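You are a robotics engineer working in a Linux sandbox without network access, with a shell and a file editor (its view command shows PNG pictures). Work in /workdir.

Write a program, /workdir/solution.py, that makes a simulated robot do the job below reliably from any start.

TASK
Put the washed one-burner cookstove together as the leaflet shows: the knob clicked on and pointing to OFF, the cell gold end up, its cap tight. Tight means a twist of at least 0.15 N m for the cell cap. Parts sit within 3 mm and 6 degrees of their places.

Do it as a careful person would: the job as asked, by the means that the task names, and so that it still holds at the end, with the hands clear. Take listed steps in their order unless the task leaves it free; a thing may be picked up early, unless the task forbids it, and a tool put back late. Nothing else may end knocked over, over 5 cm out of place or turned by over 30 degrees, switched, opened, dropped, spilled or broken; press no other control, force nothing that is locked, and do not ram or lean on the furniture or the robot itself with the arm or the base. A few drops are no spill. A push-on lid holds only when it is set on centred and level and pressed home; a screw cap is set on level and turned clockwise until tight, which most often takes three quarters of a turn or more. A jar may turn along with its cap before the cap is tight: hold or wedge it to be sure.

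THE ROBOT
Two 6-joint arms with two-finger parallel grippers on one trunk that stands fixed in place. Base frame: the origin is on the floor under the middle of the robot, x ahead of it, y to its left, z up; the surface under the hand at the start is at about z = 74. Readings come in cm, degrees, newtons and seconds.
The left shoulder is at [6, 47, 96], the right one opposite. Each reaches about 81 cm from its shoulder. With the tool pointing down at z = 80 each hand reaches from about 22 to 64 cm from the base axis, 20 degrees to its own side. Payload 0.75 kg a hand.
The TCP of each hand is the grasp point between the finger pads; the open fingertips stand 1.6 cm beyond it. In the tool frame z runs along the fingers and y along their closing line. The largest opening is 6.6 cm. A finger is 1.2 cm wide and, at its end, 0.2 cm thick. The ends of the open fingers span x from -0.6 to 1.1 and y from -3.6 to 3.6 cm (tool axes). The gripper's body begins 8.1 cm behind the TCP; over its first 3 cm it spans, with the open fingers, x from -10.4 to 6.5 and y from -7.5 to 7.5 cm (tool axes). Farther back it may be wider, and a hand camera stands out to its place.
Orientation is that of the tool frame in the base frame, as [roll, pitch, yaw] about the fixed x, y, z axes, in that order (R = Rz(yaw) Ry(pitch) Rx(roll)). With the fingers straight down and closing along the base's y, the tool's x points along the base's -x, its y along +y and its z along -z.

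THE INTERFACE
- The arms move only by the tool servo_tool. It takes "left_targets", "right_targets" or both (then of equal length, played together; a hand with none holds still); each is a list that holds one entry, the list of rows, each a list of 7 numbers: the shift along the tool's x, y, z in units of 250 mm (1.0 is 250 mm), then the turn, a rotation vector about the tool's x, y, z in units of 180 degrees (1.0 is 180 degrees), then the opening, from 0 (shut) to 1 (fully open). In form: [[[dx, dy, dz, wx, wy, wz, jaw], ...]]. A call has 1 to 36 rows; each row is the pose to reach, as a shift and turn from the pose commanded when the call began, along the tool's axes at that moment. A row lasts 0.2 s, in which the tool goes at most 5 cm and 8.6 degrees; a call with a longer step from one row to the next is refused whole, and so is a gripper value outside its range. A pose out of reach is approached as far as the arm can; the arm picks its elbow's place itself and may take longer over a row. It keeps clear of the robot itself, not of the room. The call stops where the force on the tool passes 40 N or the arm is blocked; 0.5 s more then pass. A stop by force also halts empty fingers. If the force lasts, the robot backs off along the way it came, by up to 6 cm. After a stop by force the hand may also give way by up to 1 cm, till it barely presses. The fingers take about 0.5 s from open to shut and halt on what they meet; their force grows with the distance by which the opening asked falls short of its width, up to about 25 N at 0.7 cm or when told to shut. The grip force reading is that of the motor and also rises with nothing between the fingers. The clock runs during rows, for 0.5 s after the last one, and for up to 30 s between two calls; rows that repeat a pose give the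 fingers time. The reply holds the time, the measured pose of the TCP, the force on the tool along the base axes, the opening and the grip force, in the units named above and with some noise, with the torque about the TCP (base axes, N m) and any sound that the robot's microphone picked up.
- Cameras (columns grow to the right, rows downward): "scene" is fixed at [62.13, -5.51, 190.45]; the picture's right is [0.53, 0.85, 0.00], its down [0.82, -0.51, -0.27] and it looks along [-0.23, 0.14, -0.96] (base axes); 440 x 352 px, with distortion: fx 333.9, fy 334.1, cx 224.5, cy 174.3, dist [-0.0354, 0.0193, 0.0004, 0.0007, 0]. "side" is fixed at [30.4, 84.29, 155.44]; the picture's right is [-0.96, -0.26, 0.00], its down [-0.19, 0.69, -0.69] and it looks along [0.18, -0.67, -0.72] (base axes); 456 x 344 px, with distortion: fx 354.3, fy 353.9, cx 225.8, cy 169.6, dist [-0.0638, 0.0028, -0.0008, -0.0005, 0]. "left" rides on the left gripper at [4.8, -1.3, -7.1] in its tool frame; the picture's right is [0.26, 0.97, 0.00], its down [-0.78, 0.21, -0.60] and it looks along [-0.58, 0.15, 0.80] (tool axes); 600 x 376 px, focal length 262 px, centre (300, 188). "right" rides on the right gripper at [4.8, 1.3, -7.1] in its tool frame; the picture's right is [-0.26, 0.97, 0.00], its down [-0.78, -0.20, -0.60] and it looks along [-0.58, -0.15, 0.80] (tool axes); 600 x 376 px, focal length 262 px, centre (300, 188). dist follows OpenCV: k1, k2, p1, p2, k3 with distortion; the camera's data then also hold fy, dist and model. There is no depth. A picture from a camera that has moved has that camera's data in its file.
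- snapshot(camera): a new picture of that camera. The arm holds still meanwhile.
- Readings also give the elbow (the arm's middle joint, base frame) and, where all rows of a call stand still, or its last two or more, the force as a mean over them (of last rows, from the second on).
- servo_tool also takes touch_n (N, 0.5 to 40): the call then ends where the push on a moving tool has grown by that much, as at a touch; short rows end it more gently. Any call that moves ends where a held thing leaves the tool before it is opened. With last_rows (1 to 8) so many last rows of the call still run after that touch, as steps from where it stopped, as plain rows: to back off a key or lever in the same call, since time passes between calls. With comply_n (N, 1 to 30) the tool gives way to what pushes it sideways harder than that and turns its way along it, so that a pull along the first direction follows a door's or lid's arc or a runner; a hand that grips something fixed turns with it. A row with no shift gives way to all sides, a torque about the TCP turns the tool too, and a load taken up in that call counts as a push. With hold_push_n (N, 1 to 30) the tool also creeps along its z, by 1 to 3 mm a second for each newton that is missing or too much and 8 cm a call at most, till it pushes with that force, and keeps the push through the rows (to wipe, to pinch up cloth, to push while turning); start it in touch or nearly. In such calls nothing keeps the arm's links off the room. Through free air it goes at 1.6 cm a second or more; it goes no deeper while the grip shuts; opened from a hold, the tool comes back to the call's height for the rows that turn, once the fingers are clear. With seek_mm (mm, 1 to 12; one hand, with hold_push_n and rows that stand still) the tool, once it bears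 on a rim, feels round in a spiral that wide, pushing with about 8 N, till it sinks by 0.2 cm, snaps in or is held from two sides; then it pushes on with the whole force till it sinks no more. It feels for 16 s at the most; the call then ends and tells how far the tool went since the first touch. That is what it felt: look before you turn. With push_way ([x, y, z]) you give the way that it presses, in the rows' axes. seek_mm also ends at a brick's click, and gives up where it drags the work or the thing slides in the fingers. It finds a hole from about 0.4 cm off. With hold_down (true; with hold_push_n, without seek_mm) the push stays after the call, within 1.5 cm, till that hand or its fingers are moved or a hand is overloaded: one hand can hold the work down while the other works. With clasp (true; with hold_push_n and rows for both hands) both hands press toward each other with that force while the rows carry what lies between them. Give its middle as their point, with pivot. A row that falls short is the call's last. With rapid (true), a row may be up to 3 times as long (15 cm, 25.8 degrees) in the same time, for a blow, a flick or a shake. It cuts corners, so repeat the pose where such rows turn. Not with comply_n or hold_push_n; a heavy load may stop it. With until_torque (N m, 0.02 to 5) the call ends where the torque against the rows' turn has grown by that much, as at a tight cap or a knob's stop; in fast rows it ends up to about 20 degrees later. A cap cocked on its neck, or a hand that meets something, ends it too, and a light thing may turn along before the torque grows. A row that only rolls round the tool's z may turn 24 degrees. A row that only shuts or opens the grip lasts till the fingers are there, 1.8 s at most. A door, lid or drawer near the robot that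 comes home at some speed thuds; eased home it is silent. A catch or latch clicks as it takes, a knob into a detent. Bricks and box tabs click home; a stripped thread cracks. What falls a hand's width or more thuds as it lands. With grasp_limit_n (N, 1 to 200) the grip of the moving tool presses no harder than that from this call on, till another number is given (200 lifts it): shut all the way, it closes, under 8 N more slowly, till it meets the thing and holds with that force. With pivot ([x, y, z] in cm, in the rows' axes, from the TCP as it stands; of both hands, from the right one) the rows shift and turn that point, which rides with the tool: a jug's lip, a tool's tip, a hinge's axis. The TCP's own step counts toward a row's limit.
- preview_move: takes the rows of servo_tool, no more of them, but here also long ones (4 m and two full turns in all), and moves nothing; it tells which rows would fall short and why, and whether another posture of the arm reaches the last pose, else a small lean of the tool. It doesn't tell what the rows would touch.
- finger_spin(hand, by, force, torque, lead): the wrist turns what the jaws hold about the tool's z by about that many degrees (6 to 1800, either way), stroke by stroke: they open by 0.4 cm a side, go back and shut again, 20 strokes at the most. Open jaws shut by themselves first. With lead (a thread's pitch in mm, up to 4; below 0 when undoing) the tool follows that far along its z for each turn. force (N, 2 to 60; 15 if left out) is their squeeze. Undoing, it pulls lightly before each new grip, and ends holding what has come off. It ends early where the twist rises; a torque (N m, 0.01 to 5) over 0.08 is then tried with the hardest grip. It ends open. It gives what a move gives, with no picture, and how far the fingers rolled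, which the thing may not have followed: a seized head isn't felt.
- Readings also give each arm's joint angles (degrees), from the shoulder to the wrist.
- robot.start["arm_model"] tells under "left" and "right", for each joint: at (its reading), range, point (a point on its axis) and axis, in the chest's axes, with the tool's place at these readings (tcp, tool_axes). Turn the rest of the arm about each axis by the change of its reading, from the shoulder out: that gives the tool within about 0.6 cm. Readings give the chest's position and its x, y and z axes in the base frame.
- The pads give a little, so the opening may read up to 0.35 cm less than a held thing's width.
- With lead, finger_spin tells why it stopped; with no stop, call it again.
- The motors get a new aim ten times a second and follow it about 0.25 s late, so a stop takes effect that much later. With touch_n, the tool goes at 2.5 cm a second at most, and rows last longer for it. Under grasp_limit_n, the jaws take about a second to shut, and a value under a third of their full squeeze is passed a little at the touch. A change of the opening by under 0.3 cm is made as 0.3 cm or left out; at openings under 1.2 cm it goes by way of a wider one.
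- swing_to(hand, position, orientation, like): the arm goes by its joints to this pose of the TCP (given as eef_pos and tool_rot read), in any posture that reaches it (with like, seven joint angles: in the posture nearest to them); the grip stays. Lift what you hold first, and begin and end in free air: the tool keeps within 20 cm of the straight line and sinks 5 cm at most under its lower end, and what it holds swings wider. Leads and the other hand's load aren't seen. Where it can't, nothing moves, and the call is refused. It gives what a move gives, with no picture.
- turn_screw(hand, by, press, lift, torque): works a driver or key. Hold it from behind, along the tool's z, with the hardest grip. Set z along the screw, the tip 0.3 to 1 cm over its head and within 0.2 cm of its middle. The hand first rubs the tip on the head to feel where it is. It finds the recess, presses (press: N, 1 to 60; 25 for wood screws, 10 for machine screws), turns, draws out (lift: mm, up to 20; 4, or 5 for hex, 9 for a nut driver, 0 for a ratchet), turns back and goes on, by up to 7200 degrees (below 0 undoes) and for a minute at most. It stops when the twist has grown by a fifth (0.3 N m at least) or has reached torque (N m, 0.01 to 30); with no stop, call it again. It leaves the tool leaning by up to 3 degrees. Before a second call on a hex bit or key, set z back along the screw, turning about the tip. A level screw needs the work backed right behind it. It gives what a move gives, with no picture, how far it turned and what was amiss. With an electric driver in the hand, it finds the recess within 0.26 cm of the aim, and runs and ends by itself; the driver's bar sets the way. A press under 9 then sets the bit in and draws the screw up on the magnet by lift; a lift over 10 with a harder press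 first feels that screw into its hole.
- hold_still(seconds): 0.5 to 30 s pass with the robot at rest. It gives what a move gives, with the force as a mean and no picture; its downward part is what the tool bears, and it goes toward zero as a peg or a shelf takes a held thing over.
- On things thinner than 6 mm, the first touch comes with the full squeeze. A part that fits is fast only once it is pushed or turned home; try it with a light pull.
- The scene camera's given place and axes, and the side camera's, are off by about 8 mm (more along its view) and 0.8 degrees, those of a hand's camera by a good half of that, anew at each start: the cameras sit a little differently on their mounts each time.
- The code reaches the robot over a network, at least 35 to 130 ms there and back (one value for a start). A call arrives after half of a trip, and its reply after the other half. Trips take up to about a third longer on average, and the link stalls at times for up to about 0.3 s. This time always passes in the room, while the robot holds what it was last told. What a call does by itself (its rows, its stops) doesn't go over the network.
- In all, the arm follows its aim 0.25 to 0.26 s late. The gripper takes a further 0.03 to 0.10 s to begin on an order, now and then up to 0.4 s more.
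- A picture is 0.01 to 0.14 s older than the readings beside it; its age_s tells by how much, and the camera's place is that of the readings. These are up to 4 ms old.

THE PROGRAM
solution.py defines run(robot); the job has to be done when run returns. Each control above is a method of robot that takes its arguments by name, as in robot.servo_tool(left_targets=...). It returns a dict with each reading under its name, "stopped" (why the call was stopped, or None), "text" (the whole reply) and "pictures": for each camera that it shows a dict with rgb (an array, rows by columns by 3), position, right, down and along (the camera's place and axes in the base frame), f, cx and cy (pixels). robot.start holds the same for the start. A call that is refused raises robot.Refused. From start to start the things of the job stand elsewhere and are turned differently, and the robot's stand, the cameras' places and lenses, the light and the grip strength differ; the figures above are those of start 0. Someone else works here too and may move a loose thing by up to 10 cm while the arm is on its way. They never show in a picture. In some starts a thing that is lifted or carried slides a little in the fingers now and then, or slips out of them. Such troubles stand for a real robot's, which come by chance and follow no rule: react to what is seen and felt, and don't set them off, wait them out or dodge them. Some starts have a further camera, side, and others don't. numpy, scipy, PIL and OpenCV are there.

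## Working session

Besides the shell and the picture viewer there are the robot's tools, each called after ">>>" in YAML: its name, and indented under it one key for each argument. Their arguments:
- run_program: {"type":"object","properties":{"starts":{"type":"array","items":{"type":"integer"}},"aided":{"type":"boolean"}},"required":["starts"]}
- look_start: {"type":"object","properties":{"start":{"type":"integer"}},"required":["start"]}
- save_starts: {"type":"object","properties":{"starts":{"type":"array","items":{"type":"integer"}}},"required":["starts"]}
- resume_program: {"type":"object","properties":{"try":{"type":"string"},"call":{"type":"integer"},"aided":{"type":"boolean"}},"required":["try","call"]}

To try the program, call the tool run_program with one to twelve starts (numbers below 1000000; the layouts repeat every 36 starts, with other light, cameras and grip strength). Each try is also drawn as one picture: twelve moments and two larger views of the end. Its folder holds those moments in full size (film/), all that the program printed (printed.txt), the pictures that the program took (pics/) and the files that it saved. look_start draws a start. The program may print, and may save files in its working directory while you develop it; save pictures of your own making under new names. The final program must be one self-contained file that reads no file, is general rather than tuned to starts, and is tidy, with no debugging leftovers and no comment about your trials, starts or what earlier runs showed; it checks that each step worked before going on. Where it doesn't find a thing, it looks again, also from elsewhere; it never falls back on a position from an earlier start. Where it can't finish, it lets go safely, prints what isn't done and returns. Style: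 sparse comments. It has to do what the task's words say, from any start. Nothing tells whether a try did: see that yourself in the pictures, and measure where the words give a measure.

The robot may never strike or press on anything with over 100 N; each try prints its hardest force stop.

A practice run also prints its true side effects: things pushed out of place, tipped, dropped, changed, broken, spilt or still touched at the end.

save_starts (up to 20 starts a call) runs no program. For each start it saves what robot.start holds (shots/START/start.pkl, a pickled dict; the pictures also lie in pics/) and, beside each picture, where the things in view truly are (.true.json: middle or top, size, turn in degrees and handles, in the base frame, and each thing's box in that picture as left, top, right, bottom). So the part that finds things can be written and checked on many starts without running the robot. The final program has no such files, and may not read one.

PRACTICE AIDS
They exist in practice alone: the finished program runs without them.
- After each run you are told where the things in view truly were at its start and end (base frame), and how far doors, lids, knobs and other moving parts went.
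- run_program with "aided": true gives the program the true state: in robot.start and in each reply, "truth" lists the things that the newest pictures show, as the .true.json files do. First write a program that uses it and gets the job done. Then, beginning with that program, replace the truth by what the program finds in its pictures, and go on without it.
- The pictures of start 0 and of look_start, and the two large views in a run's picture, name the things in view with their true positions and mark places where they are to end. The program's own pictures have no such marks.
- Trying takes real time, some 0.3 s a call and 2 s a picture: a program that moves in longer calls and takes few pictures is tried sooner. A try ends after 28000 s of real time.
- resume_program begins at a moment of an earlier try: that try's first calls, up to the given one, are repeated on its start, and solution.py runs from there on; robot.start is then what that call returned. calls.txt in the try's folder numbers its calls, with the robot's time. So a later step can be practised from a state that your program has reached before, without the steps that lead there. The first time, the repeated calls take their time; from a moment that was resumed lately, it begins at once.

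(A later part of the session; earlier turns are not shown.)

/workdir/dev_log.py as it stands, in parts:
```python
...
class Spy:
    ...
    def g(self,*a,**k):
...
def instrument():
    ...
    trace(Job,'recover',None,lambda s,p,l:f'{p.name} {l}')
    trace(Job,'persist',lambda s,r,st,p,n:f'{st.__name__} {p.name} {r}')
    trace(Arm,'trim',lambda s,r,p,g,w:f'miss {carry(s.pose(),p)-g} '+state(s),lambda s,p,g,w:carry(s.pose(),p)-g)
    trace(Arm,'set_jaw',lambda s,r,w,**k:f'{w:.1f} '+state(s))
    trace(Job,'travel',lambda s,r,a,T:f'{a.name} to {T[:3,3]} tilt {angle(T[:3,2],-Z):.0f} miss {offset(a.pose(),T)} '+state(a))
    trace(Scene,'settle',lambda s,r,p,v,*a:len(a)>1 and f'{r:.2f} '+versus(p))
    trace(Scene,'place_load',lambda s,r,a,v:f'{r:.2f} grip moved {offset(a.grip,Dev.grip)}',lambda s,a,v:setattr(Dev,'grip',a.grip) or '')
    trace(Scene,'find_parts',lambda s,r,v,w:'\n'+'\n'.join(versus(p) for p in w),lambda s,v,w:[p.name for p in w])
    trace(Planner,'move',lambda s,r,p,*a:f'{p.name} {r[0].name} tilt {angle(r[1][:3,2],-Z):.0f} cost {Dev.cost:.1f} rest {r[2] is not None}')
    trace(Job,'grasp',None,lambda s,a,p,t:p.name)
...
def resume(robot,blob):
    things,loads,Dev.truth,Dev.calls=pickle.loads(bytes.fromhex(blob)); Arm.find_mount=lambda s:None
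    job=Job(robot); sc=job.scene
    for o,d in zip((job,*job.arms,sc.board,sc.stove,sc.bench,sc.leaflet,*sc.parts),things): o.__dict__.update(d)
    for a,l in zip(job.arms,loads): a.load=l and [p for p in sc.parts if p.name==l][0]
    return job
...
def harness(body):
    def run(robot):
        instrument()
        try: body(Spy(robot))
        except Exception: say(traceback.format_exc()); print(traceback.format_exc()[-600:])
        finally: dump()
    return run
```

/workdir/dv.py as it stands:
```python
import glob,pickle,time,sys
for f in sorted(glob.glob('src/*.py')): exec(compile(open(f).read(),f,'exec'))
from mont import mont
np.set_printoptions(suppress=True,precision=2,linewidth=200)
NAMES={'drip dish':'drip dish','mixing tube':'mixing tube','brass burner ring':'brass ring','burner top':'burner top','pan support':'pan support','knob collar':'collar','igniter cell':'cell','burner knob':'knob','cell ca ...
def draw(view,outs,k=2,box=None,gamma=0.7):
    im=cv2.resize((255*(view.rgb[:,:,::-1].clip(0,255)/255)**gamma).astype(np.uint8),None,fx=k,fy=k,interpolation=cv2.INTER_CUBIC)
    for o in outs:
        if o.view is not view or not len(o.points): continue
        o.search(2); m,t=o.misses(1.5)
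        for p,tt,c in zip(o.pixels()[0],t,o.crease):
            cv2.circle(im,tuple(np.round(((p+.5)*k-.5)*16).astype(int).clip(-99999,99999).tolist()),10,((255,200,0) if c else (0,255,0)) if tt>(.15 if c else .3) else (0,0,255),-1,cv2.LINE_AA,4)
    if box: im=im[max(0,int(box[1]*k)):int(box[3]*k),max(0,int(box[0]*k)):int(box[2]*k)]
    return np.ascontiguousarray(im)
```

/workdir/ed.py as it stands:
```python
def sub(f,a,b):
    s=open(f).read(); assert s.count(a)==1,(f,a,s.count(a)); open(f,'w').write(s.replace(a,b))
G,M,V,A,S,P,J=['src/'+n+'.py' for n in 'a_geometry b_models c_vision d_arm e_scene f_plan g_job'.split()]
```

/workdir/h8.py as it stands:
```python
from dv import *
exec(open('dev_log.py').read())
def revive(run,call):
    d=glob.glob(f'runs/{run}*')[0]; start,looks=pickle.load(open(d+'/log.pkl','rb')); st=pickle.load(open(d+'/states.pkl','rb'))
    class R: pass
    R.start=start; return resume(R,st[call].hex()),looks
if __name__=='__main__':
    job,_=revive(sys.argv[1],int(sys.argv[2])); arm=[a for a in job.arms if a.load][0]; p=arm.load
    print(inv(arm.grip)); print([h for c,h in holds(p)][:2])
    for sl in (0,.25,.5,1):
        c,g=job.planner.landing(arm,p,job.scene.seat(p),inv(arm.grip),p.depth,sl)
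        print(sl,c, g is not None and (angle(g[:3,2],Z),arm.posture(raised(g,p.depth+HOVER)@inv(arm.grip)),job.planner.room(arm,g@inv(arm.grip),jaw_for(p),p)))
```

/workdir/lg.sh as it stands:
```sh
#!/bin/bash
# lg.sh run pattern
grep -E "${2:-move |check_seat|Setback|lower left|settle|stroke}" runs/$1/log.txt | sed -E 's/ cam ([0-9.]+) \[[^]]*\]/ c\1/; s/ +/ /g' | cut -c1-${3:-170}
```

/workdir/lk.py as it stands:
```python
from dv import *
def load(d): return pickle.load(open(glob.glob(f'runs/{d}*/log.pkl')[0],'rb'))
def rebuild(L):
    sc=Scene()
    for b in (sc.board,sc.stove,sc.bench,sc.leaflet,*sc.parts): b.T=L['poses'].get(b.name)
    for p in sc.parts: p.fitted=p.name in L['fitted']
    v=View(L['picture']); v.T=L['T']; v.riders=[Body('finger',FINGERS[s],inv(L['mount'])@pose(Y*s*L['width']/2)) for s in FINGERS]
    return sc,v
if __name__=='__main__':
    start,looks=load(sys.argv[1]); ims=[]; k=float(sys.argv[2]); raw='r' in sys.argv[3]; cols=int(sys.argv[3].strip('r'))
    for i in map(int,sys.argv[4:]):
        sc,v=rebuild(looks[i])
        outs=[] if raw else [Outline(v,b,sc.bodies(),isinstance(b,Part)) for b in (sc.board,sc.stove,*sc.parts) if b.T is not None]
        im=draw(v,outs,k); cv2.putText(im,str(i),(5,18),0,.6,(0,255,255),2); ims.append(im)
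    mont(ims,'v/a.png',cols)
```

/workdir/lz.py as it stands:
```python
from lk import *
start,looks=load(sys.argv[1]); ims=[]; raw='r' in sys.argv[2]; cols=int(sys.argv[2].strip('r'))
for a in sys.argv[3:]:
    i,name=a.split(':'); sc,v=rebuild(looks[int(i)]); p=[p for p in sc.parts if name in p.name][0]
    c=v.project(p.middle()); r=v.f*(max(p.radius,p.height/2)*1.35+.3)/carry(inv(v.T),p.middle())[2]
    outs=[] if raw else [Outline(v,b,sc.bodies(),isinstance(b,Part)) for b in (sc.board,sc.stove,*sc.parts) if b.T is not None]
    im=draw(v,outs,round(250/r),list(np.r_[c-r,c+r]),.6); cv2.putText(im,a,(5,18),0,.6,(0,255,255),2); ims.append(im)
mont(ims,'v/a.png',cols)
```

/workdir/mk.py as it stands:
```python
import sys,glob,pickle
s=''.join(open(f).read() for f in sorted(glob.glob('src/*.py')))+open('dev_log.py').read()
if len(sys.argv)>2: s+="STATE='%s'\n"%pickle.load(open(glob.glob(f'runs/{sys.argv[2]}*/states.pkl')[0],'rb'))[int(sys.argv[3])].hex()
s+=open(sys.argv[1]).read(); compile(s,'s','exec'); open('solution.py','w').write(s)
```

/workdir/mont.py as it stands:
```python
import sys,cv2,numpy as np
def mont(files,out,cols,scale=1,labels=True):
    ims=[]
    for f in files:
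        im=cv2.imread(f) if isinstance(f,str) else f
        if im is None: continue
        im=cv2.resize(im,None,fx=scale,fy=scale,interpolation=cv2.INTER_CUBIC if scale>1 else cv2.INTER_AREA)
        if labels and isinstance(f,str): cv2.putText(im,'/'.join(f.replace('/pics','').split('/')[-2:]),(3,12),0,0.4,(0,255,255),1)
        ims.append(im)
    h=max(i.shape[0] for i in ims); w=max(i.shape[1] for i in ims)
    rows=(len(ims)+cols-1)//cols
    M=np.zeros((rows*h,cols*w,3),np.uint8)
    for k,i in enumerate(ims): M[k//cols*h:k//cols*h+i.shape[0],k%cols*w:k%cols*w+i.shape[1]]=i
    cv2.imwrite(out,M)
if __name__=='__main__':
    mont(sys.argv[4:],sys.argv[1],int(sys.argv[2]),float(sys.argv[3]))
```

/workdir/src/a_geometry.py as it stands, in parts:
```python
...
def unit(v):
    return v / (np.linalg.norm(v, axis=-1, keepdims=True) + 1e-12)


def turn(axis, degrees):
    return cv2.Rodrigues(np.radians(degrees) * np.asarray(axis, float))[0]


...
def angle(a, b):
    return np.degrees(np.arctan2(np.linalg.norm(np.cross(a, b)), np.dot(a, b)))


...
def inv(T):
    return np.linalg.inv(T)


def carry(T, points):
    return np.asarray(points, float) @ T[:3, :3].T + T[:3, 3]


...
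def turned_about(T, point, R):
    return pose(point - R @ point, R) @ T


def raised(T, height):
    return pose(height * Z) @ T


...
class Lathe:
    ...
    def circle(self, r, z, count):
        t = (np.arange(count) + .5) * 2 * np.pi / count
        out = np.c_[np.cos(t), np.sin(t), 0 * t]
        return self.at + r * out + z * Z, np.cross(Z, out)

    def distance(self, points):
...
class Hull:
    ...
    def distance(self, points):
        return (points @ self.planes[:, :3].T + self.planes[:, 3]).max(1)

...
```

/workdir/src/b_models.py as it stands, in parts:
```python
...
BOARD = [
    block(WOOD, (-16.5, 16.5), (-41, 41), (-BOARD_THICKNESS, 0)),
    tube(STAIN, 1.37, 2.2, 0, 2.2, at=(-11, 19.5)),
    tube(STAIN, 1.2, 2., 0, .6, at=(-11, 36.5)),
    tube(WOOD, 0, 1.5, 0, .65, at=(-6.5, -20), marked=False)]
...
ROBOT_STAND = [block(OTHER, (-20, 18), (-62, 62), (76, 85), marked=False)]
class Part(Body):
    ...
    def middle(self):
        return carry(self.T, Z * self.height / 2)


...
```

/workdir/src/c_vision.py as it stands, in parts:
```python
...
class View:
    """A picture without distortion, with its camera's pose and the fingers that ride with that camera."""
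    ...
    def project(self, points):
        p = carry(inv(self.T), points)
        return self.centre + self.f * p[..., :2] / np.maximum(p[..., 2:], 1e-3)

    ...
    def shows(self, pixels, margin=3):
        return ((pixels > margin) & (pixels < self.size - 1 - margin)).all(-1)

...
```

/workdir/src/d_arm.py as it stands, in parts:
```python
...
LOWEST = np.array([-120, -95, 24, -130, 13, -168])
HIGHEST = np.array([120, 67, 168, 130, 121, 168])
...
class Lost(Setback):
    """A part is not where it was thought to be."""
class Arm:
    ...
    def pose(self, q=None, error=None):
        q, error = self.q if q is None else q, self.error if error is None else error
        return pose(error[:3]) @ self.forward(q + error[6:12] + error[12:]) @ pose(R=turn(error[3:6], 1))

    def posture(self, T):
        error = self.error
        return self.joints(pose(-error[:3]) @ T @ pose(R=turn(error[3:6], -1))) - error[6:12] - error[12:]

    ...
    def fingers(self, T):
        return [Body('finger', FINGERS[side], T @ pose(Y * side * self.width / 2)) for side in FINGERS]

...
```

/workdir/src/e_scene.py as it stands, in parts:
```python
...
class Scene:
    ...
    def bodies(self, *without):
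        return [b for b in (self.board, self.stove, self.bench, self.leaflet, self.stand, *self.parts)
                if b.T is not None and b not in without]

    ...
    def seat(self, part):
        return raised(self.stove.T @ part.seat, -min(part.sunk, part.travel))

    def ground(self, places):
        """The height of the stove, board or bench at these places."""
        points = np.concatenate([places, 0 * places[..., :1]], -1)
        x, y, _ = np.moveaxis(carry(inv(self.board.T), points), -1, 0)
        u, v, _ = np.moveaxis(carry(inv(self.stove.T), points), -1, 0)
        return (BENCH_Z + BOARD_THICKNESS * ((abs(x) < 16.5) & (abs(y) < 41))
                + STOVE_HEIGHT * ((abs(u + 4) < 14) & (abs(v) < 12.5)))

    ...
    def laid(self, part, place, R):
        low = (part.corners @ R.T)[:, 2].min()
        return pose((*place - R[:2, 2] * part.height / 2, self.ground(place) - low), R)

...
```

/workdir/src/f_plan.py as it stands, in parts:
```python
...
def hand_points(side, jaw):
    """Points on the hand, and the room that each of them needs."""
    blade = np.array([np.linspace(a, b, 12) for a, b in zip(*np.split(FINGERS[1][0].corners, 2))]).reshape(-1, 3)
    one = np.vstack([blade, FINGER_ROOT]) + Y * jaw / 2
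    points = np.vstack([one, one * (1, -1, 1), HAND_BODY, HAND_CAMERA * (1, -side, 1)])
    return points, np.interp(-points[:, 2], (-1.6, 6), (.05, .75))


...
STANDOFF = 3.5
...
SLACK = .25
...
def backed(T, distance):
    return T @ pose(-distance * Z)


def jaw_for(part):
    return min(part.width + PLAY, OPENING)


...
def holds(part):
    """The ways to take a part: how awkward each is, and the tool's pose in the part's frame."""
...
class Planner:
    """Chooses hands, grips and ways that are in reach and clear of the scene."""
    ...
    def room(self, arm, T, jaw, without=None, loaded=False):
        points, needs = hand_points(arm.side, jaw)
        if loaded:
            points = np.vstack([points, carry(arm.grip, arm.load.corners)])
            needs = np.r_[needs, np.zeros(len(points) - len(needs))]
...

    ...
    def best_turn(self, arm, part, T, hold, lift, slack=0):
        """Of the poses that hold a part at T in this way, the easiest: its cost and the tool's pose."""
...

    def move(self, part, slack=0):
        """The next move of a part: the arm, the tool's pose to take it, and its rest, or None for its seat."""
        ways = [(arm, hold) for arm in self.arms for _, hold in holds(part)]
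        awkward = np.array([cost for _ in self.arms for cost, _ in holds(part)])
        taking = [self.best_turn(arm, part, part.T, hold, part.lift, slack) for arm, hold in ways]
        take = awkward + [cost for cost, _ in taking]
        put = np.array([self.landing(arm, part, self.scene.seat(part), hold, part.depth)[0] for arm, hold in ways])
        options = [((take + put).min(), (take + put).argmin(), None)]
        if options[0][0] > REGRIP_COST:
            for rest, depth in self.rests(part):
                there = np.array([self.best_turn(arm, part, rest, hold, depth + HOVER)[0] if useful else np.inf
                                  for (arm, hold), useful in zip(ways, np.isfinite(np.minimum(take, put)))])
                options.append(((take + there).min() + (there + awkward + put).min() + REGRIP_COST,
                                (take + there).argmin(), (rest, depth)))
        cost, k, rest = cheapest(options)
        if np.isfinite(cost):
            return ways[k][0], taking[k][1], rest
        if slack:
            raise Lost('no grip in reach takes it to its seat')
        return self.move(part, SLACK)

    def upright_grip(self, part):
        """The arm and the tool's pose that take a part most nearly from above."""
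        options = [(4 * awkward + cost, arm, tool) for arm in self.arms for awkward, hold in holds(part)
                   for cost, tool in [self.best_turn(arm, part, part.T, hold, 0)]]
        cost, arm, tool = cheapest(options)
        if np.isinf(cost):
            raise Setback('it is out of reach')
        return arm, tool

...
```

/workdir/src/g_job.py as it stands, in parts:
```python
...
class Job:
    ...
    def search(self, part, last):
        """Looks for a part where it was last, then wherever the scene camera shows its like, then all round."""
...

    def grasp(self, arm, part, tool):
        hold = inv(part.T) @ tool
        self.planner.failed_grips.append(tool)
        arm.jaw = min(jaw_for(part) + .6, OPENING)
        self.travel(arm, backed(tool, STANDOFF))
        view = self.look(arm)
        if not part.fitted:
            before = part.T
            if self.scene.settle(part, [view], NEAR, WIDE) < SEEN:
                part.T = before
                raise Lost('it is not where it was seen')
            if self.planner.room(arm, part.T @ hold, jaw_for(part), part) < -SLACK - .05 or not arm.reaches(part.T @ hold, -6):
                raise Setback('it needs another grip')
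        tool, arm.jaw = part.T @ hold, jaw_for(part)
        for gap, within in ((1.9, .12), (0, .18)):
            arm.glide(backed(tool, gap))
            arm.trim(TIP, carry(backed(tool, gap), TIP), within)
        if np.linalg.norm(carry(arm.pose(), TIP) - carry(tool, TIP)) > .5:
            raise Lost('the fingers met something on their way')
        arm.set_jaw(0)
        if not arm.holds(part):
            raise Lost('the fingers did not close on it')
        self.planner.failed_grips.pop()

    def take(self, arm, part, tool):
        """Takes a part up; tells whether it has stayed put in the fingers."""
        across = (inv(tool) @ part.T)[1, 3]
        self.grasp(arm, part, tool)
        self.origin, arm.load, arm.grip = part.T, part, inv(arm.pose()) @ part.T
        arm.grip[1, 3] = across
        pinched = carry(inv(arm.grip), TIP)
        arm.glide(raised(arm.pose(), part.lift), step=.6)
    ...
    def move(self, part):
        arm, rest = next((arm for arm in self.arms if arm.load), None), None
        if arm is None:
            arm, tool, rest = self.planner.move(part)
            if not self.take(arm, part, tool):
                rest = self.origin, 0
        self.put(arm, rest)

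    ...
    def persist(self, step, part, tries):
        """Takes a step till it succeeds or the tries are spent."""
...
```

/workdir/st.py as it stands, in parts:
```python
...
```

```bash
cd /workdir && cat > h11.py <<'E'
from h8 import *
job,_=revive(sys.argv[1],int(sys.argv[2])); p=[p for p in job.scene.parts if sys.argv[3] in p.name][0]; pl=job.planner
print(p.T)
for arm in job.arms:
    for k,(c,h) in enumerate(holds(p)):
        tool=p.T@h
        q=arm.posture(tool); spare=min(np.minimum(arm.posture(T)-LOWEST,HIGHEST-arm.posture(T)).min() for T in (tool,raised(tool,p.lift),backed(tool,STANDOFF)))
        pts,needs=hand_points(arm.side,jaw_for(p)); r,n=min(((b.distance(carry(tool,pts))-needs).min(),b.name) for b in job.scene.bodies(p))
        if spare>-12: print(arm.name,k,f'tilt {angle(tool[:3,2],-Z):.0f}',q.round(),f'spare {spare:.0f} room {r:.2f} {n}')
E
python3 h11.py 033_start165 215 knob
```

```text
[[ -0.59   0.68  -0.44  26.34]
 [ -0.76  -0.65   0.02 -14.2 ]
 [ -0.27   0.35   0.9   74.82]
 [  0.     0.     0.     1.  ]]
left 2 tilt 21 [-76.  67.  36.  18.  64.  48.] spare -0 room -2.97 stand
left 3 tilt 20 [-75.  62.  45.  13.  55.  52.] spare 5 room -2.42 stand
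left 4 tilt 21 [-73.  59.  52.   6.  48.  57.] spare 8 room -1.92 stand
left 5 tilt 24 [-71.  57.  57.  -2.  42.  65.] spare 10 room -1.30 stand
left 6 tilt 27 [-69.  56.  60. -11.  39.  73.] spare 11 room -0.65 stand
left 7 tilt 30 [-67.  55.  62. -21.  37.  82.] spare 12 room -0.45 stove
left 8 tilt 34 [-65.  55.  64. -31.  36.  93.] spare 12 room -0.83 stove
left 24 tilt 21 [ -76.   68.   34.   19.   66. -132.] spare -1 room -2.72 stand
left 25 tilt 21 [ -73.   61.   49.   10.   52. -126.] spare 6 room -2.06 stand
left 26 tilt 24 [ -70.   57.   57.   -4.   43. -114.] spare 10 room -0.83 stand
left 27 tilt 30 [-66.  55.  62. -22.  37. -96.] spare 12 room -1.57 stove
left 28 tilt 38 [-63.  56.  65. -42.  37. -76.] spare 11 room -3.56 stove
left 29 tilt 47 [-60.  58.  64. -58.  42. -60.] spare 9 room -3.65 stove
right 0 tilt 26 [  70.   26.  120.  -48.   35. -123.] spare 22 room -3.90 stand
right 1 tilt 23 [  69.   28.  116.  -37.   41. -134.] spare 28 room -3.46 stand
right 2 tilt 21 [  68.   30.  110.  -30.   47. -142.] spare 24 room -2.97 stand
right 3 tilt 20 [  67.   32.  105.  -24.   54. -147.] spare 19 room -2.42 stand
right 4 tilt 21 [  66.   35.  100.  -20.   62. -151.] spare 15 room -1.92 stand
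right 5 tilt 24 [  65.   38.   94.  -16.   69. -154.] spare 13 room -1.30 stand
right 6 tilt 27 [  64.   41.   89.  -14.   75. -156.] spare 11 room -0.65 stand
right 7 tilt 30 [  64.   44.   84.  -12.   81. -158.] spare 9 room -1.05 stove
right 8 tilt 34 [  63.   48.   79.  -10.   88. -159.] spare 8 room -1.76 stove
right 9 tilt 33 [ 72.  25. 128. -75.  30. -96.] spare 17 room -5.12 stand
right 10 tilt 41 [  73.   26.  134. -106.   33.  -65.] spare 19 room -5.21 stand
right 11 tilt 50 [  74.   29.  139. -127.   43.  -42.] spare 3 room -5.23 stand
right 12 tilt 59 [  75.   35.  142. -140.   58.  -29.] spare -10 room -5.12 stand
right 15 tilt 26 [ 70.  27. 119. -47.  36.  56.] spare 23 room -3.52 stand
right 16 tilt 30 [ 71.  26. 123. -61.  32.  70.] spare 19 room -3.97 stand
right 17 tilt 35 [ 72.  25. 128. -79.  30.  87.] spare 17 room -4.50 stand
right 18 tilt 40 [ 73.  26. 132. -97.  32. 106.] spare 18 room -5.20 stand
right 19 tilt 45 [  74.   27.  135. -113.   36.  123.] spare 17 room -5.18 stand
right 20 tilt 50 [  74.   29.  138. -125.   42.  135.] spare 5 room -5.07 stand
right 21 tilt 55 [  75.   31.  140. -133.   49.  143.] spare -3 room -5.14 stand
right 22 tilt 59 [  75.   34.  142. -138.   57.  149.] spare -8 room -5.19 stand
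right 24 tilt 21 [ 69.  30. 110. -32.  46.  40.] spare 33 room -2.72 stand
right 25 tilt 21 [ 67.  34. 102. -22.  58.  31.] spare 33 room -2.06 stand
right 26 tilt 24 [ 65.  39.  92. -17.  70.  25.] spare 28 room -0.83 stand
right 27 tilt 30 [ 63.  46.  82. -12.  82.  22.] spare 21 room -1.57 stove
right 28 tilt 38 [62. 53. 72. -9. 95. 20.] spare 13 room -3.56 stove
right 29 tilt 47 [ 60.  60.  60.  -6. 108.  19.] spare 3 room -3.65 stove
```

```bash
cd /workdir; cat > h12.py <<'E'
from dv import *
ims=[]
for s in (0,):
  st=pickle.load(open(f'shots/{s}/start.pkl','rb'))
  for cam in ('scene','side'):
    v=View(st['pictures'][cam]); k=1.8
    im=draw(v,[],k)
    for a,b in ROBOT_STAND[0].lines:
        P=v.project(np.linspace(a,b,30)); 
        for p in P:
            if v.shows(p): cv2.circle(im,tuple((p*k).astype(int).tolist()),1,(0,0,255),-1)
    ims.append(im)
mont(ims,'v/a.png',2)
E
python3 h12.py
```

```text
(no output)
```

View /workdir/v/a.png

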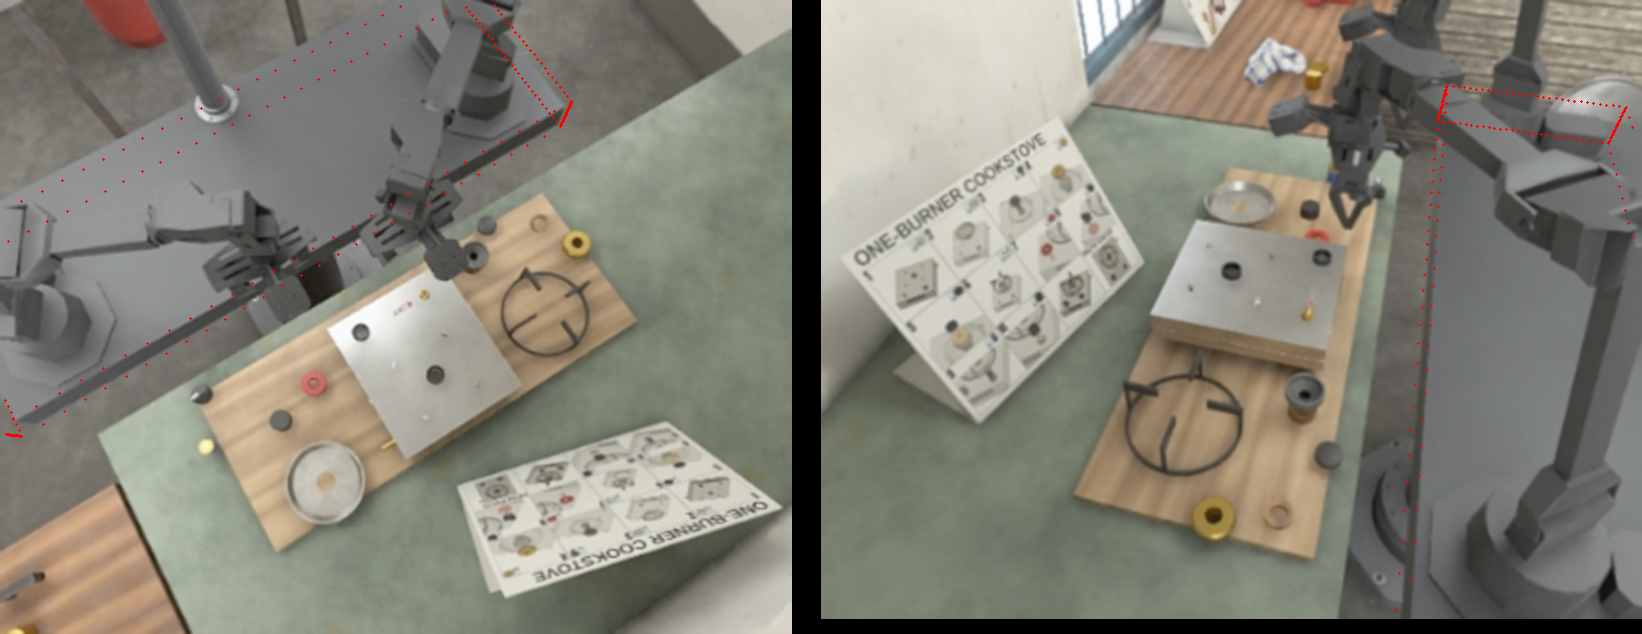

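```bash
cd /workdir && python3 - <<'E'
from ed import *
sub(P,'''    def move(self, part, slack=0):
        """The next move of a part: the arm, the tool's pose to take it, and its rest, or None for its seat."""
        ways =''','''    def route(self, part, T, slack):
        """The cost of getting a part from T to its seat, and the first move on that route."""
        ways =''')
sub(P,"self.best_turn(arm, part, part.T, hold, part.lift, slack) for","self.best_turn(arm, part, T, hold, part.lift, slack) for")
sub(P,'''        if np.isfinite(cost):
            return ways[k][0], taking[k][1], rest
        if slack:
            raise Lost('no grip in reach takes it to its seat')
        return self.move(part, SLACK)
''','''        return cost, ways[k][0], taking[k][1], rest

    def move(self, part):
        """The next move of a part: the arm, the tool's pose to take it, and its rest, or None for its seat.
        Where room is short the grip is a little askew, and the closing fingers square the part up."""
        pinched, righting = carry(part.T, Z * (part.tips + .5)), unit(np.cross(part.T[:3, 2], Z))
        for skew, slack in ((0 * Z, 0), (8 * righting, 0), (0 * Z, SLACK), (15 * righting, SLACK), (15 * Z, SLACK), (-15 * Z, SLACK)):
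            cost, *move = self.route(part, turned_about(part.T, pinched, turn(skew, 1)), slack)
            if np.isfinite(cost):
                return move
        raise Lost('no grip in reach takes it to its seat')
''')
E
cat > mc.py <<'E'
from h8 import *
import re
cv2.setNumThreads(1)
seen={}
for d in sorted(glob.glob('runs/025*')+glob.glob('runs/029*')+glob.glob('runs/03[023]*')): seen[int(d.split('start')[1])%36]=d
_r=Planner.route
def route(s,*a):
    s.n+=1; r=_r(s,*a); s.c=r[0]; return r
Planner.route=route
def one(a):
    s,d=a; rng=np.random.default_rng(s)
    call=int(re.search(r'(?m)^ *(\d+) .*persist survey',open(d+'/log.txt').read())[1])
    job,_=revive(d[5:]+'/',call); sc,pl=job.scene,job.planner; out=[]
    for p in sc.parts:
        T0=p.T
        if T0 is None: out.append(p.name+' none'); continue
        for k in range(int(sys.argv[1])):
            p.T=T0
            if k:
                for _ in range(50):
                    place=p.middle()[:2]*0+carry(T0,Z*p.height/2)[:2]+turn(Z,rng.uniform(0,360))[:2,0]*rng.uniform(5,10)
                    p.T=sc.laid(p,place,turn(Z,rng.uniform(0,360))@(T0[:3,:3] if T0[2,2]<.2 else np.eye(3)))
                    c=carry(p.T,p.corners); g=sc.ground(c[:,:2])
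                    if np.ptp(g)==0 and g[0]<80 and c[:,0].min()>sc.board.T[0,3]-20.5 and min(b.distance(c+.1*Z).min() for b in sc.bodies(p,sc.bench,sc.board))>1 and min(x.distance(carry(inv(sc.board.T),c)).min() for x in BOARD[1:])>.5: break
                else: continue
            pl.n=0
            try: pl.move(p); r=f'{pl.n}' if pl.n>1 else ''
            except Setback: r='FAIL'
            if r: out.append(f"{p.name[-4:]}{'*' if k else ''}:{r}{carry(inv(sc.board.T),p.middle())[:2].round()}")
        p.T=sc.seat(p); p.fitted=True
    return f'{s} {sc.board.T[:2,3].round()} '+' '.join(out)
from multiprocessing import Pool
for r in Pool(2).imap(one,sorted(seen.items())): print(r,flush=True)
E
sed -i "s#d=glob.glob(f'runs/{run}\*')\[0\]#d=glob.glob(f'runs/{run}'+('' if run[-1]=='/' else '*'))[0]#" h8.py; time OMP_NUM_THREADS=1 python3 mc.py 4
```

```text
1 [51. -1.] 
2 [50.  4.] 
3 [46. -2.] 
4 [47. -6.] 
5 [45.  3.] 
6 [53. -6.] port*:3[ 7. 23.] knob*:6[-11. -16.]
7 [51.  9.] cap:FAIL[-17. -43.] cap*:FAIL[-13. -35.] cap*:FAIL[-12. -51.] cap*:FAIL[-17. -52.]
8 [43. -4.] 
9 [51. 10.] 
10 [45. -1.] 
11 [56.  3.] 
12 [52.  8.] 
13 [48. -7.] 
14 [44.  2.] 
15 [49.  4.] 
16 [57.  9.] 
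17 [48. -4.] 
18 [46.  9.] 
19 [44. 14.] 
20 [55. 14.] 
21 [44. -2.] knob:3[-18. -12.]
22 [46.  7.] 
23 [45.  3.] 
24 [43. -1.] knob*:FAIL[-19.  -0.] knob*:3[-18. -13.] knob*:5[-18. -16.]
25 [51.  4.] 
26 [43. 10.] 
27 [46.  2.] 
28 [43.  6.] cell*:FAIL[-18. -46.] cell*:4[-14. -37.]
29 [50.  1.] 
30 [46.  3.] 
31 [49.  2.] 
32 [50. -4.] 
33 [54. 12.] 
34 [49. -3.] 
35 [44.  2.] 
real	4m55.008s
user	9m31.073s
sys	0m1.225s
```

```bash
cd /workdir && cat > h13.py <<'E'
from h8 import *
for call in (210,215,226):
    job,looks=revive('033_start165',call); p=job.scene.parts[6]; pl=job.planner
    if p.T is None: p.T=looks[46]['poses']['knob']
    pinched, righting = carry(p.T, Z * (p.tips + .5)), unit(np.cross(p.T[:3, 2], Z))
    for name,skew in (('0',0*Z),('r8',8*righting),('r15',15*righting),('r22',22*righting),('z15',15*Z),('z-15',-15*Z)):
        for slack in (0,.25):
            c,arm,tool,rest=pl.route(p,turned_about(p.T,pinched,turn(skew,1)),slack)
            print(call,name,slack,round(c,1),tool is not None and np.isfinite(c) and (arm.name,round(pl.room(arm,tool,jaw_for(p),p),2),rest is not None),end=' ; ')
        print()
E
python3 h13.py; cat dev_a.py
```

```text
210 0 0 inf False ; 210 0 0.25 7.3 ('left', np.float64(-0.08), False) ; 
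210 r8 0 inf False ; 210 r8 0.25 9.5 ('left', np.float64(-0.15), False) ; 
210 r15 0 inf False ; 210 r15 0.25 inf False ; 
210 r22 0 inf False ; 210 r22 0.25 inf False ; 
210 z15 0 inf False ; 210 z15 0.25 inf False ; 
210 z-15 0 3.4 ('left', np.float64(0.09), False) ; 210 z-15 0.25 3.4 ('left', np.float64(0.09), False) ; 
215 0 0 inf False ; 215 0 0.25 inf False ; 
215 r8 0 inf False ; 215 r8 0.25 inf False ; 
215 r15 0 inf False ; 215 r15 0.25 inf False ; 
215 r22 0 inf False ; 215 r22 0.25 inf False ; 
215 z15 0 inf False ; 215 z15 0.25 inf False ; 
215 z-15 0 4.6 ('left', np.float64(0.08), False) ; 215 z-15 0.25 4.6 ('left', np.float64(0.08), False) ; 
226 0 0 inf False ; 226 0 0.25 7.3 ('left', np.float64(-0.08), False) ; 
226 r8 0 inf False ; 226 r8 0.25 9.5 ('left', np.float64(-0.15), False) ; 
226 r15 0 inf False ; 226 r15 0.25 inf False ; 
226 r22 0 inf False ; 226 r22 0.25 inf False ; 
226 z15 0 inf False ; 226 z15 0.25 inf False ; 
226 z-15 0 4.4 ('left', np.float64(0.42), False) ; 226 z-15 0.25 3.6 ('left', np.float64(-0.03), False) ; 
def body(robot):
    job=resume(robot,STATE); arm=job.arms[0]; p=job.scene.parts[1]
    job.look(arm); say(versus(p), 'tube in tool', carry(inv(arm.pose())@p.T,(0,0,5.2)))
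run=harness(body)
```

```bash
cd /workdir && python3 - <<'E'
from ed import *
s=open(P).read()
a=s.index('    def move(self, part):'); b=s.index('    def upright_grip')
s=s[:a]+'''    def move(self, part):
        """The next move of a part: the arm, the tool's pose to take it, the grip that results, and the part's rest,
        or None for its seat. Where room is short the hand comes askew, and the closing fingers square the part up."""
        pinched, righting = carry(part.T, Z * (part.tips + .5)), unit(np.cross(part.T[:3, 2], Z))
        for (skew, slack), axis in itertools.product(((12, 0), (20, SLACK)), (0 * Z, Z, -Z, righting / 2)):
            squared = turned_about(part.T, pinched, turn(axis, skew))
            cost, arm, tool, rest = self.route(part, squared, slack)
            if np.isfinite(cost):
                return arm, tool, inv(tool) @ squared, rest
        raise Lost('no grip in reach takes it to its seat')

'''+s[b:]
open(P,'w').write(s)
sub(J,'''        self.planner.failed_grips.pop()

    def take(self, arm, part, tool):
        """Takes a part up; tells whether it has stayed put in the fingers."""
        across = (inv(tool) @ part.T)[1, 3]
        self.grasp(arm, part, tool)
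        self.origin, arm.load, arm.grip = part.T, part, inv(arm.pose()) @ part.T
        arm.grip[1, 3] = across
''','''        self.planner.failed_grips.pop()
        return tool

    def take(self, arm, part, tool, grip):
        """Takes a part up; tells whether it has stayed put in the fingers."""
        tool = self.grasp(arm, part, tool)
        self.origin, arm.load, arm.grip = part.T, part, inv(arm.pose()) @ tool @ grip
        arm.grip[1, 3] = grip[1, 3]
''')
sub(J,'''            arm, tool, rest = self.planner.move(part)
            if not self.take(arm, part, tool):''','''            arm, tool, grip, rest = self.planner.move(part)
            if not self.take(arm, part, tool, grip):''')
sub(J,'''    def grasp(self, arm, part, tool):
''','''    def grasp(self, arm, part, tool):
        """Closes the fingers on a part after a last close look; gives the tool's pose that it then aimed at."""
''')
sub('dev_log.py',"rest {r[2] is not None}","rest {r[3] is not None}")
E
cat > dev_a.py <<'E'
def body(robot):
    job=resume(robot,STATE); undone=[p for p in job.scene.parts if not p.fitted]
    while undone and job.persist(job.install, undone[0], 8): del undone[0]
    print([p.name for p in undone])
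run=harness(body)
E
python3 mk.py dev_a.py 033_start165 210
```

```text
(no output)
```

>>> resume_program:
  try: "033_start165"
  call: 210
  aided: true

```text
start 165: the program ran to its end; ended at 676 s after 201 calls; force stops 0; side effects: none; picture: runs/034_start165/film.png
truly, at the start (base frame, cm): drip dish middle [53.4, -25.8, 76.0], turned -89.0 degrees; mixing tube middle [29.0, 15.0, 78.1], turned 82.0 degrees; brass burner ring middle [28.9, 24.5, 76.2], turned 132.0 degrees; burner top middle [35.9, 42.3, 74.9], turned -49.0 degrees; pan support middle [50.5, 24.0, 78.7], turned -90.0 degrees; knob collar middle [38.5, -22.0, 76.3], turned -90.0 degrees; igniter cell middle [48.3, -47.5, 75.3], turned 0.0 degrees; burner knob middle [27.1, -13.9, 76.1], turned -128.0 degrees; cell cap middle [37.3, -39.9, 76.4], turned 72.0 degrees; one-burner stove body middle [46.2, -3.2, 79.9], turned -90.0 degrees; burner parts board middle [45.0, -2.0, 75.7], turned -90.0 degrees
truly, at the end (base frame, cm): drip dish middle [50.3, -2.0, 83.0], turned -108.0 degrees; mixing tube middle [50.2, -2.0, 82.9], turned 59.0 degrees; brass burner ring middle [50.1, -2.0, 86.1], turned -137.0 degrees; burner top middle [50.1, -2.1, 87.2], turned 17.0 degrees; pan support middle [50.3, -1.9, 85.7], turned -179.0 degrees; knob collar middle [36.3, 4.6, 82.6], turned -68.0 degrees; igniter cell middle [36.2, -9.5, 81.9], turned 108.0 degrees; burner knob middle [36.2, 4.6, 84.5], turned -91.0 degrees; cell cap middle [36.2, -9.4, 83.6], turned 101.0 degrees; one-burner stove body middle [46.2, -3.2, 79.9], turned -90.0 degrees; burner parts board middle [45.0, -2.0, 75.7], turned -90.0 degrees
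knob: it needs another grip
[]
```

```bash
cd /workdir && python3 st.py 034; ./lg.sh 034_start165 "move |settle|place_load|set_jaw 0.0|Setback" 150 | head -14; echo; for r in 032_start30:cap 032_start31:cell 032_start99:top; do ./lg.sh ${r%:*} "(check_seat|move|settle|look).* ${r#*:}|lower left" 250 | sed -E 's/q \[[^]]*\]//' | grep -B3 -A3 "fitted False" ; echo; done
```

```text
034_start165 | knob l18 s.71 !!grasp it needs another grip | knob l22 s.72 c.76 p20 p19 c.77 | cell r45 s.76 c.66 | cap r0 s.70 c.62 /330:.10 /330:.09 /91:.34 /13:.58
 210 0.0 move knob left tilt 18 cost 5.0 rest False
 214 361.6 settle 0.71 knob seat [18.34 -8.56 -8.49] tilt [25.5 0.1] yaw -39.0 | true [27.1, -13.9, 76.1] T26 y-128.0 err [-0.01 -0.02 -0. ]
 214 361.6 !! Setback grasp it needs another grip
 216 365.4 move knob left tilt 22 cost 5.1 rest False
 219 375.7 settle 0.72 knob seat [18.36 -8.61 -8.47] tilt [25.9 -0.9] yaw -36.9 | true [27.1, -13.9, 76.1] T26 y-128.0 err [-0.09 0.01 0.01]
 229 390.0 set_jaw 0.0 lag [ 0.01 -0.37 0.9 ] F [-1. 5. 2.] w 1.20
 231 391.8 place_load 0.76 grip moved [-0.03 -0. 0.13 0.24 -1.81 0.43]
 233 398.4 set_jaw 0.0 lag [ 0.14 -0.06 0.54] F [ 2. -3. 2.] w 1.20 load [0.1 0.15 3.26]
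 234 398.4 place_load 0.83 grip moved [-0.07 -0.01 -0.01 -0.18 -1.63 0.41]
 236 401.1 place_load 0.83 grip moved [-0.01 0. -0.02 -0.19 -0.45 0.09]
 253 431.0 set_jaw 0.0 lag [ 0.05 -0.01 0.25] F [-3. 5. 2.] w 1.23
 260 441.7 move cell right tilt 45 cost 6.9 rest False
 264 452.7 settle 0.76 cell seat [ 12.06 -35.82 -4.11] tilt [90. -0.5] | true [48.3, -47.5, 75.3] T90 y0.0 err [ 0.09 -0.24 -0. ]
 268 459.2 set_jaw 0.0 lag [0.03 0.18 0.25] F [-0. -1. 3.] w 2.45

 326 508.7 look #68 right  c0.82 cap seat [ 0.2 -0.26 2.85] tilt [ 0.1 -0.2] | true [36.4, -4.8, 87.0] T0 y-33.0 err [ 0. -0.36 0.05]
 328 511.2 look #69 right  c0.80 cap seat [0.02 0.02 1.75] tilt [0.1 0.2] | true [36.3, -4.5, 85.9] T0 y-33.0 err [-0.05 -0.4 0.05]
 333 519.4 lower left -0.02
 336 523.0 check_seat 0.71 fitted False cap seat [0.13 0.18 0.29] tilt [ 7.4 -10. ] | true [36.2, -4.5, 84.2] T0 y-31.0 err [-0.05 -0.44 0.26]
 336 523.0 move cap right tilt 12 cost 0.0 rest False
 339 527.5 settle 0.50 cap seat [-0.01 -0.01 0.25] tilt [ 7.3 -9. ] | true [36.2, -4.5, 84.2] T0 y-31.0 err [-0.18 -0.65 0.22]
 345 536.3 look #72 right  c0.81 cap seat [0.1 0.1 2.47] tilt [ 8.2 -10.7] | true [36.2, -4.4, 86.5] T0 y-32.0 err [-0.12 -0.67 0.13]
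 348 540.1 look #73 right  c0.83 cap seat [-0.05 -0.02 2.66] tilt [ 0.4 -0.1] | true [36.3, -4.4, 86.7] T13 y-34.0 err [-0.14 -0.61 0.16]
 350 542.5 look #74 right  c0.82 cap seat [0.07 0.15 1.96] tilt [0.8 0.1] | true [36.4, -4.2, 86.0] T13 y-34.0 err [-0.1 -0.65 0.16]
 357 553.8 lower left -0.05
 360 558.3 check_seat 0.68 fitted False cap seat [0.09 0.08 0.3 ] tilt [ 6.4 -7.5] | true [36.2, -4.5, 84.2] T0 y-42.0 err [-0.03 -0.55 0.28]
 360 558.3 move cap right tilt 10 cost 0.0 rest False
 363 562.5 settle 0.51 cap seat [-0.19 -0.1 0.42] tilt [ 5.8 -4.7] | true [36.2, -4.5, 84.2] T0 y-42.0 err [-0.25 -0.76 0.41]
 368 570.2 look #77 right  c0.81 cap seat [0.11 0.09 2.35] tilt [ 3.9 -6.1] | true [36.3, -4.5, 86.5] T0 y-42.0 err [-0.08 -0.56 0.04]

 271 440.1 look #55 right  c0.85 cell seat [-0.08 -0.04 5.5 ] tilt [ 0.4 -0. ] | true [41.2, -4.6, 87.4] T0 y34.0 err [-0.1 -0.02 0. ]
 273 442.6 look #56 right  c0.83 cell seat [-0.12 0.01 4.24] tilt [0.2 0.1] | true [41.1, -4.5, 86.1] T0 y34.0 err [-0.04 -0.08 0.04]
 288 465.4 lower left 0.45
 291 469.1 check_seat 0.75 fitted False cell seat [-0.18 -0.11 0.33] tilt [-1. 1.4] | true [41.3, -4.5, 81.9] T0 y34.0 err [-0.24 -0.14 0.33]
 291 469.1 move cell right tilt 2 cost 0.0 rest False
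 294 472.8 settle 0.63 cell seat [-0.17 -0.13 0.32] tilt [-1.3 1.3] | true [41.3, -4.5, 81.9] T0 y34.0 err [-0.23 -0.14 0.32]
 302 484.7 look #59 right  c0.83 cell seat [-0.08 -0.08 3.46] tilt [-0.5 0.7] | true [41.2, -4.5, 85.2] T1 y33.0 err [-0.08 -0.12 0.16]

 178 287.7 lower left 0.55
 180 289.1 look #38 left  c0.79 burner top seat [-0.21 0.07 0.46] tilt [ 1.4 10.2] | true [50.2, 3.0, 87.7] T11 y-16.0 err [-0.08 -0.11 0.03]
 186 300.1 lower left 0.11
 189 303.8 check_seat 0.76 fitted False burner top seat [ 0.22 -0.1 0.02] tilt [-0.8 -5.8] | true [50.3, 3.0, 87.2] T0 y-15.0 err [-0.03 -0.26 0.1 ]
 189 303.8 move burner top left tilt 23 cost 0.7 rest False
 192 309.2 settle 0.75 burner top seat [ 0.09 -0.07 -0.01] tilt [-0. -0.4] | true [50.3, 3.0, 87.2] T0 y-15.0 err [-0.07 -0.26 0.07]
 197 316.5 look #41 left  c0.78 burner top seat [-0.01 -0.07 1.6 ] tilt [-0. -0.1] | true [50.2, 2.9, 88.9] T0 y-16.0 err [-0.06 -0.17 -0.02]
```

```bash
cd /workdir && python3 lz.py 032_start30 4 69:cap 70:cap 72:cap 73:cap && cp v/a.png v/b.png && python3 lz.py 032_start31 2 57:cell 58:cell && cp v/a.png v/c.png && python3 lz.py 032_start99 2 39:top 40:top && python3 -c "
import cv2,numpy as np
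from mont import mont
a=cv2.imread('v/b.png'); mont([cv2.imread('v/c.png'),cv2.imread('v/a.png')],'v/c.png',2); mont([a,cv2.imread('v/c.png')],'v/a.png',1)
cv2.imwrite('v/a.png',cv2.resize(cv2.imread('v/a.png'),None,fx=.75,fy=.75,interpolation=cv2.INTER_AREA))"
```

```text
(no output)
```

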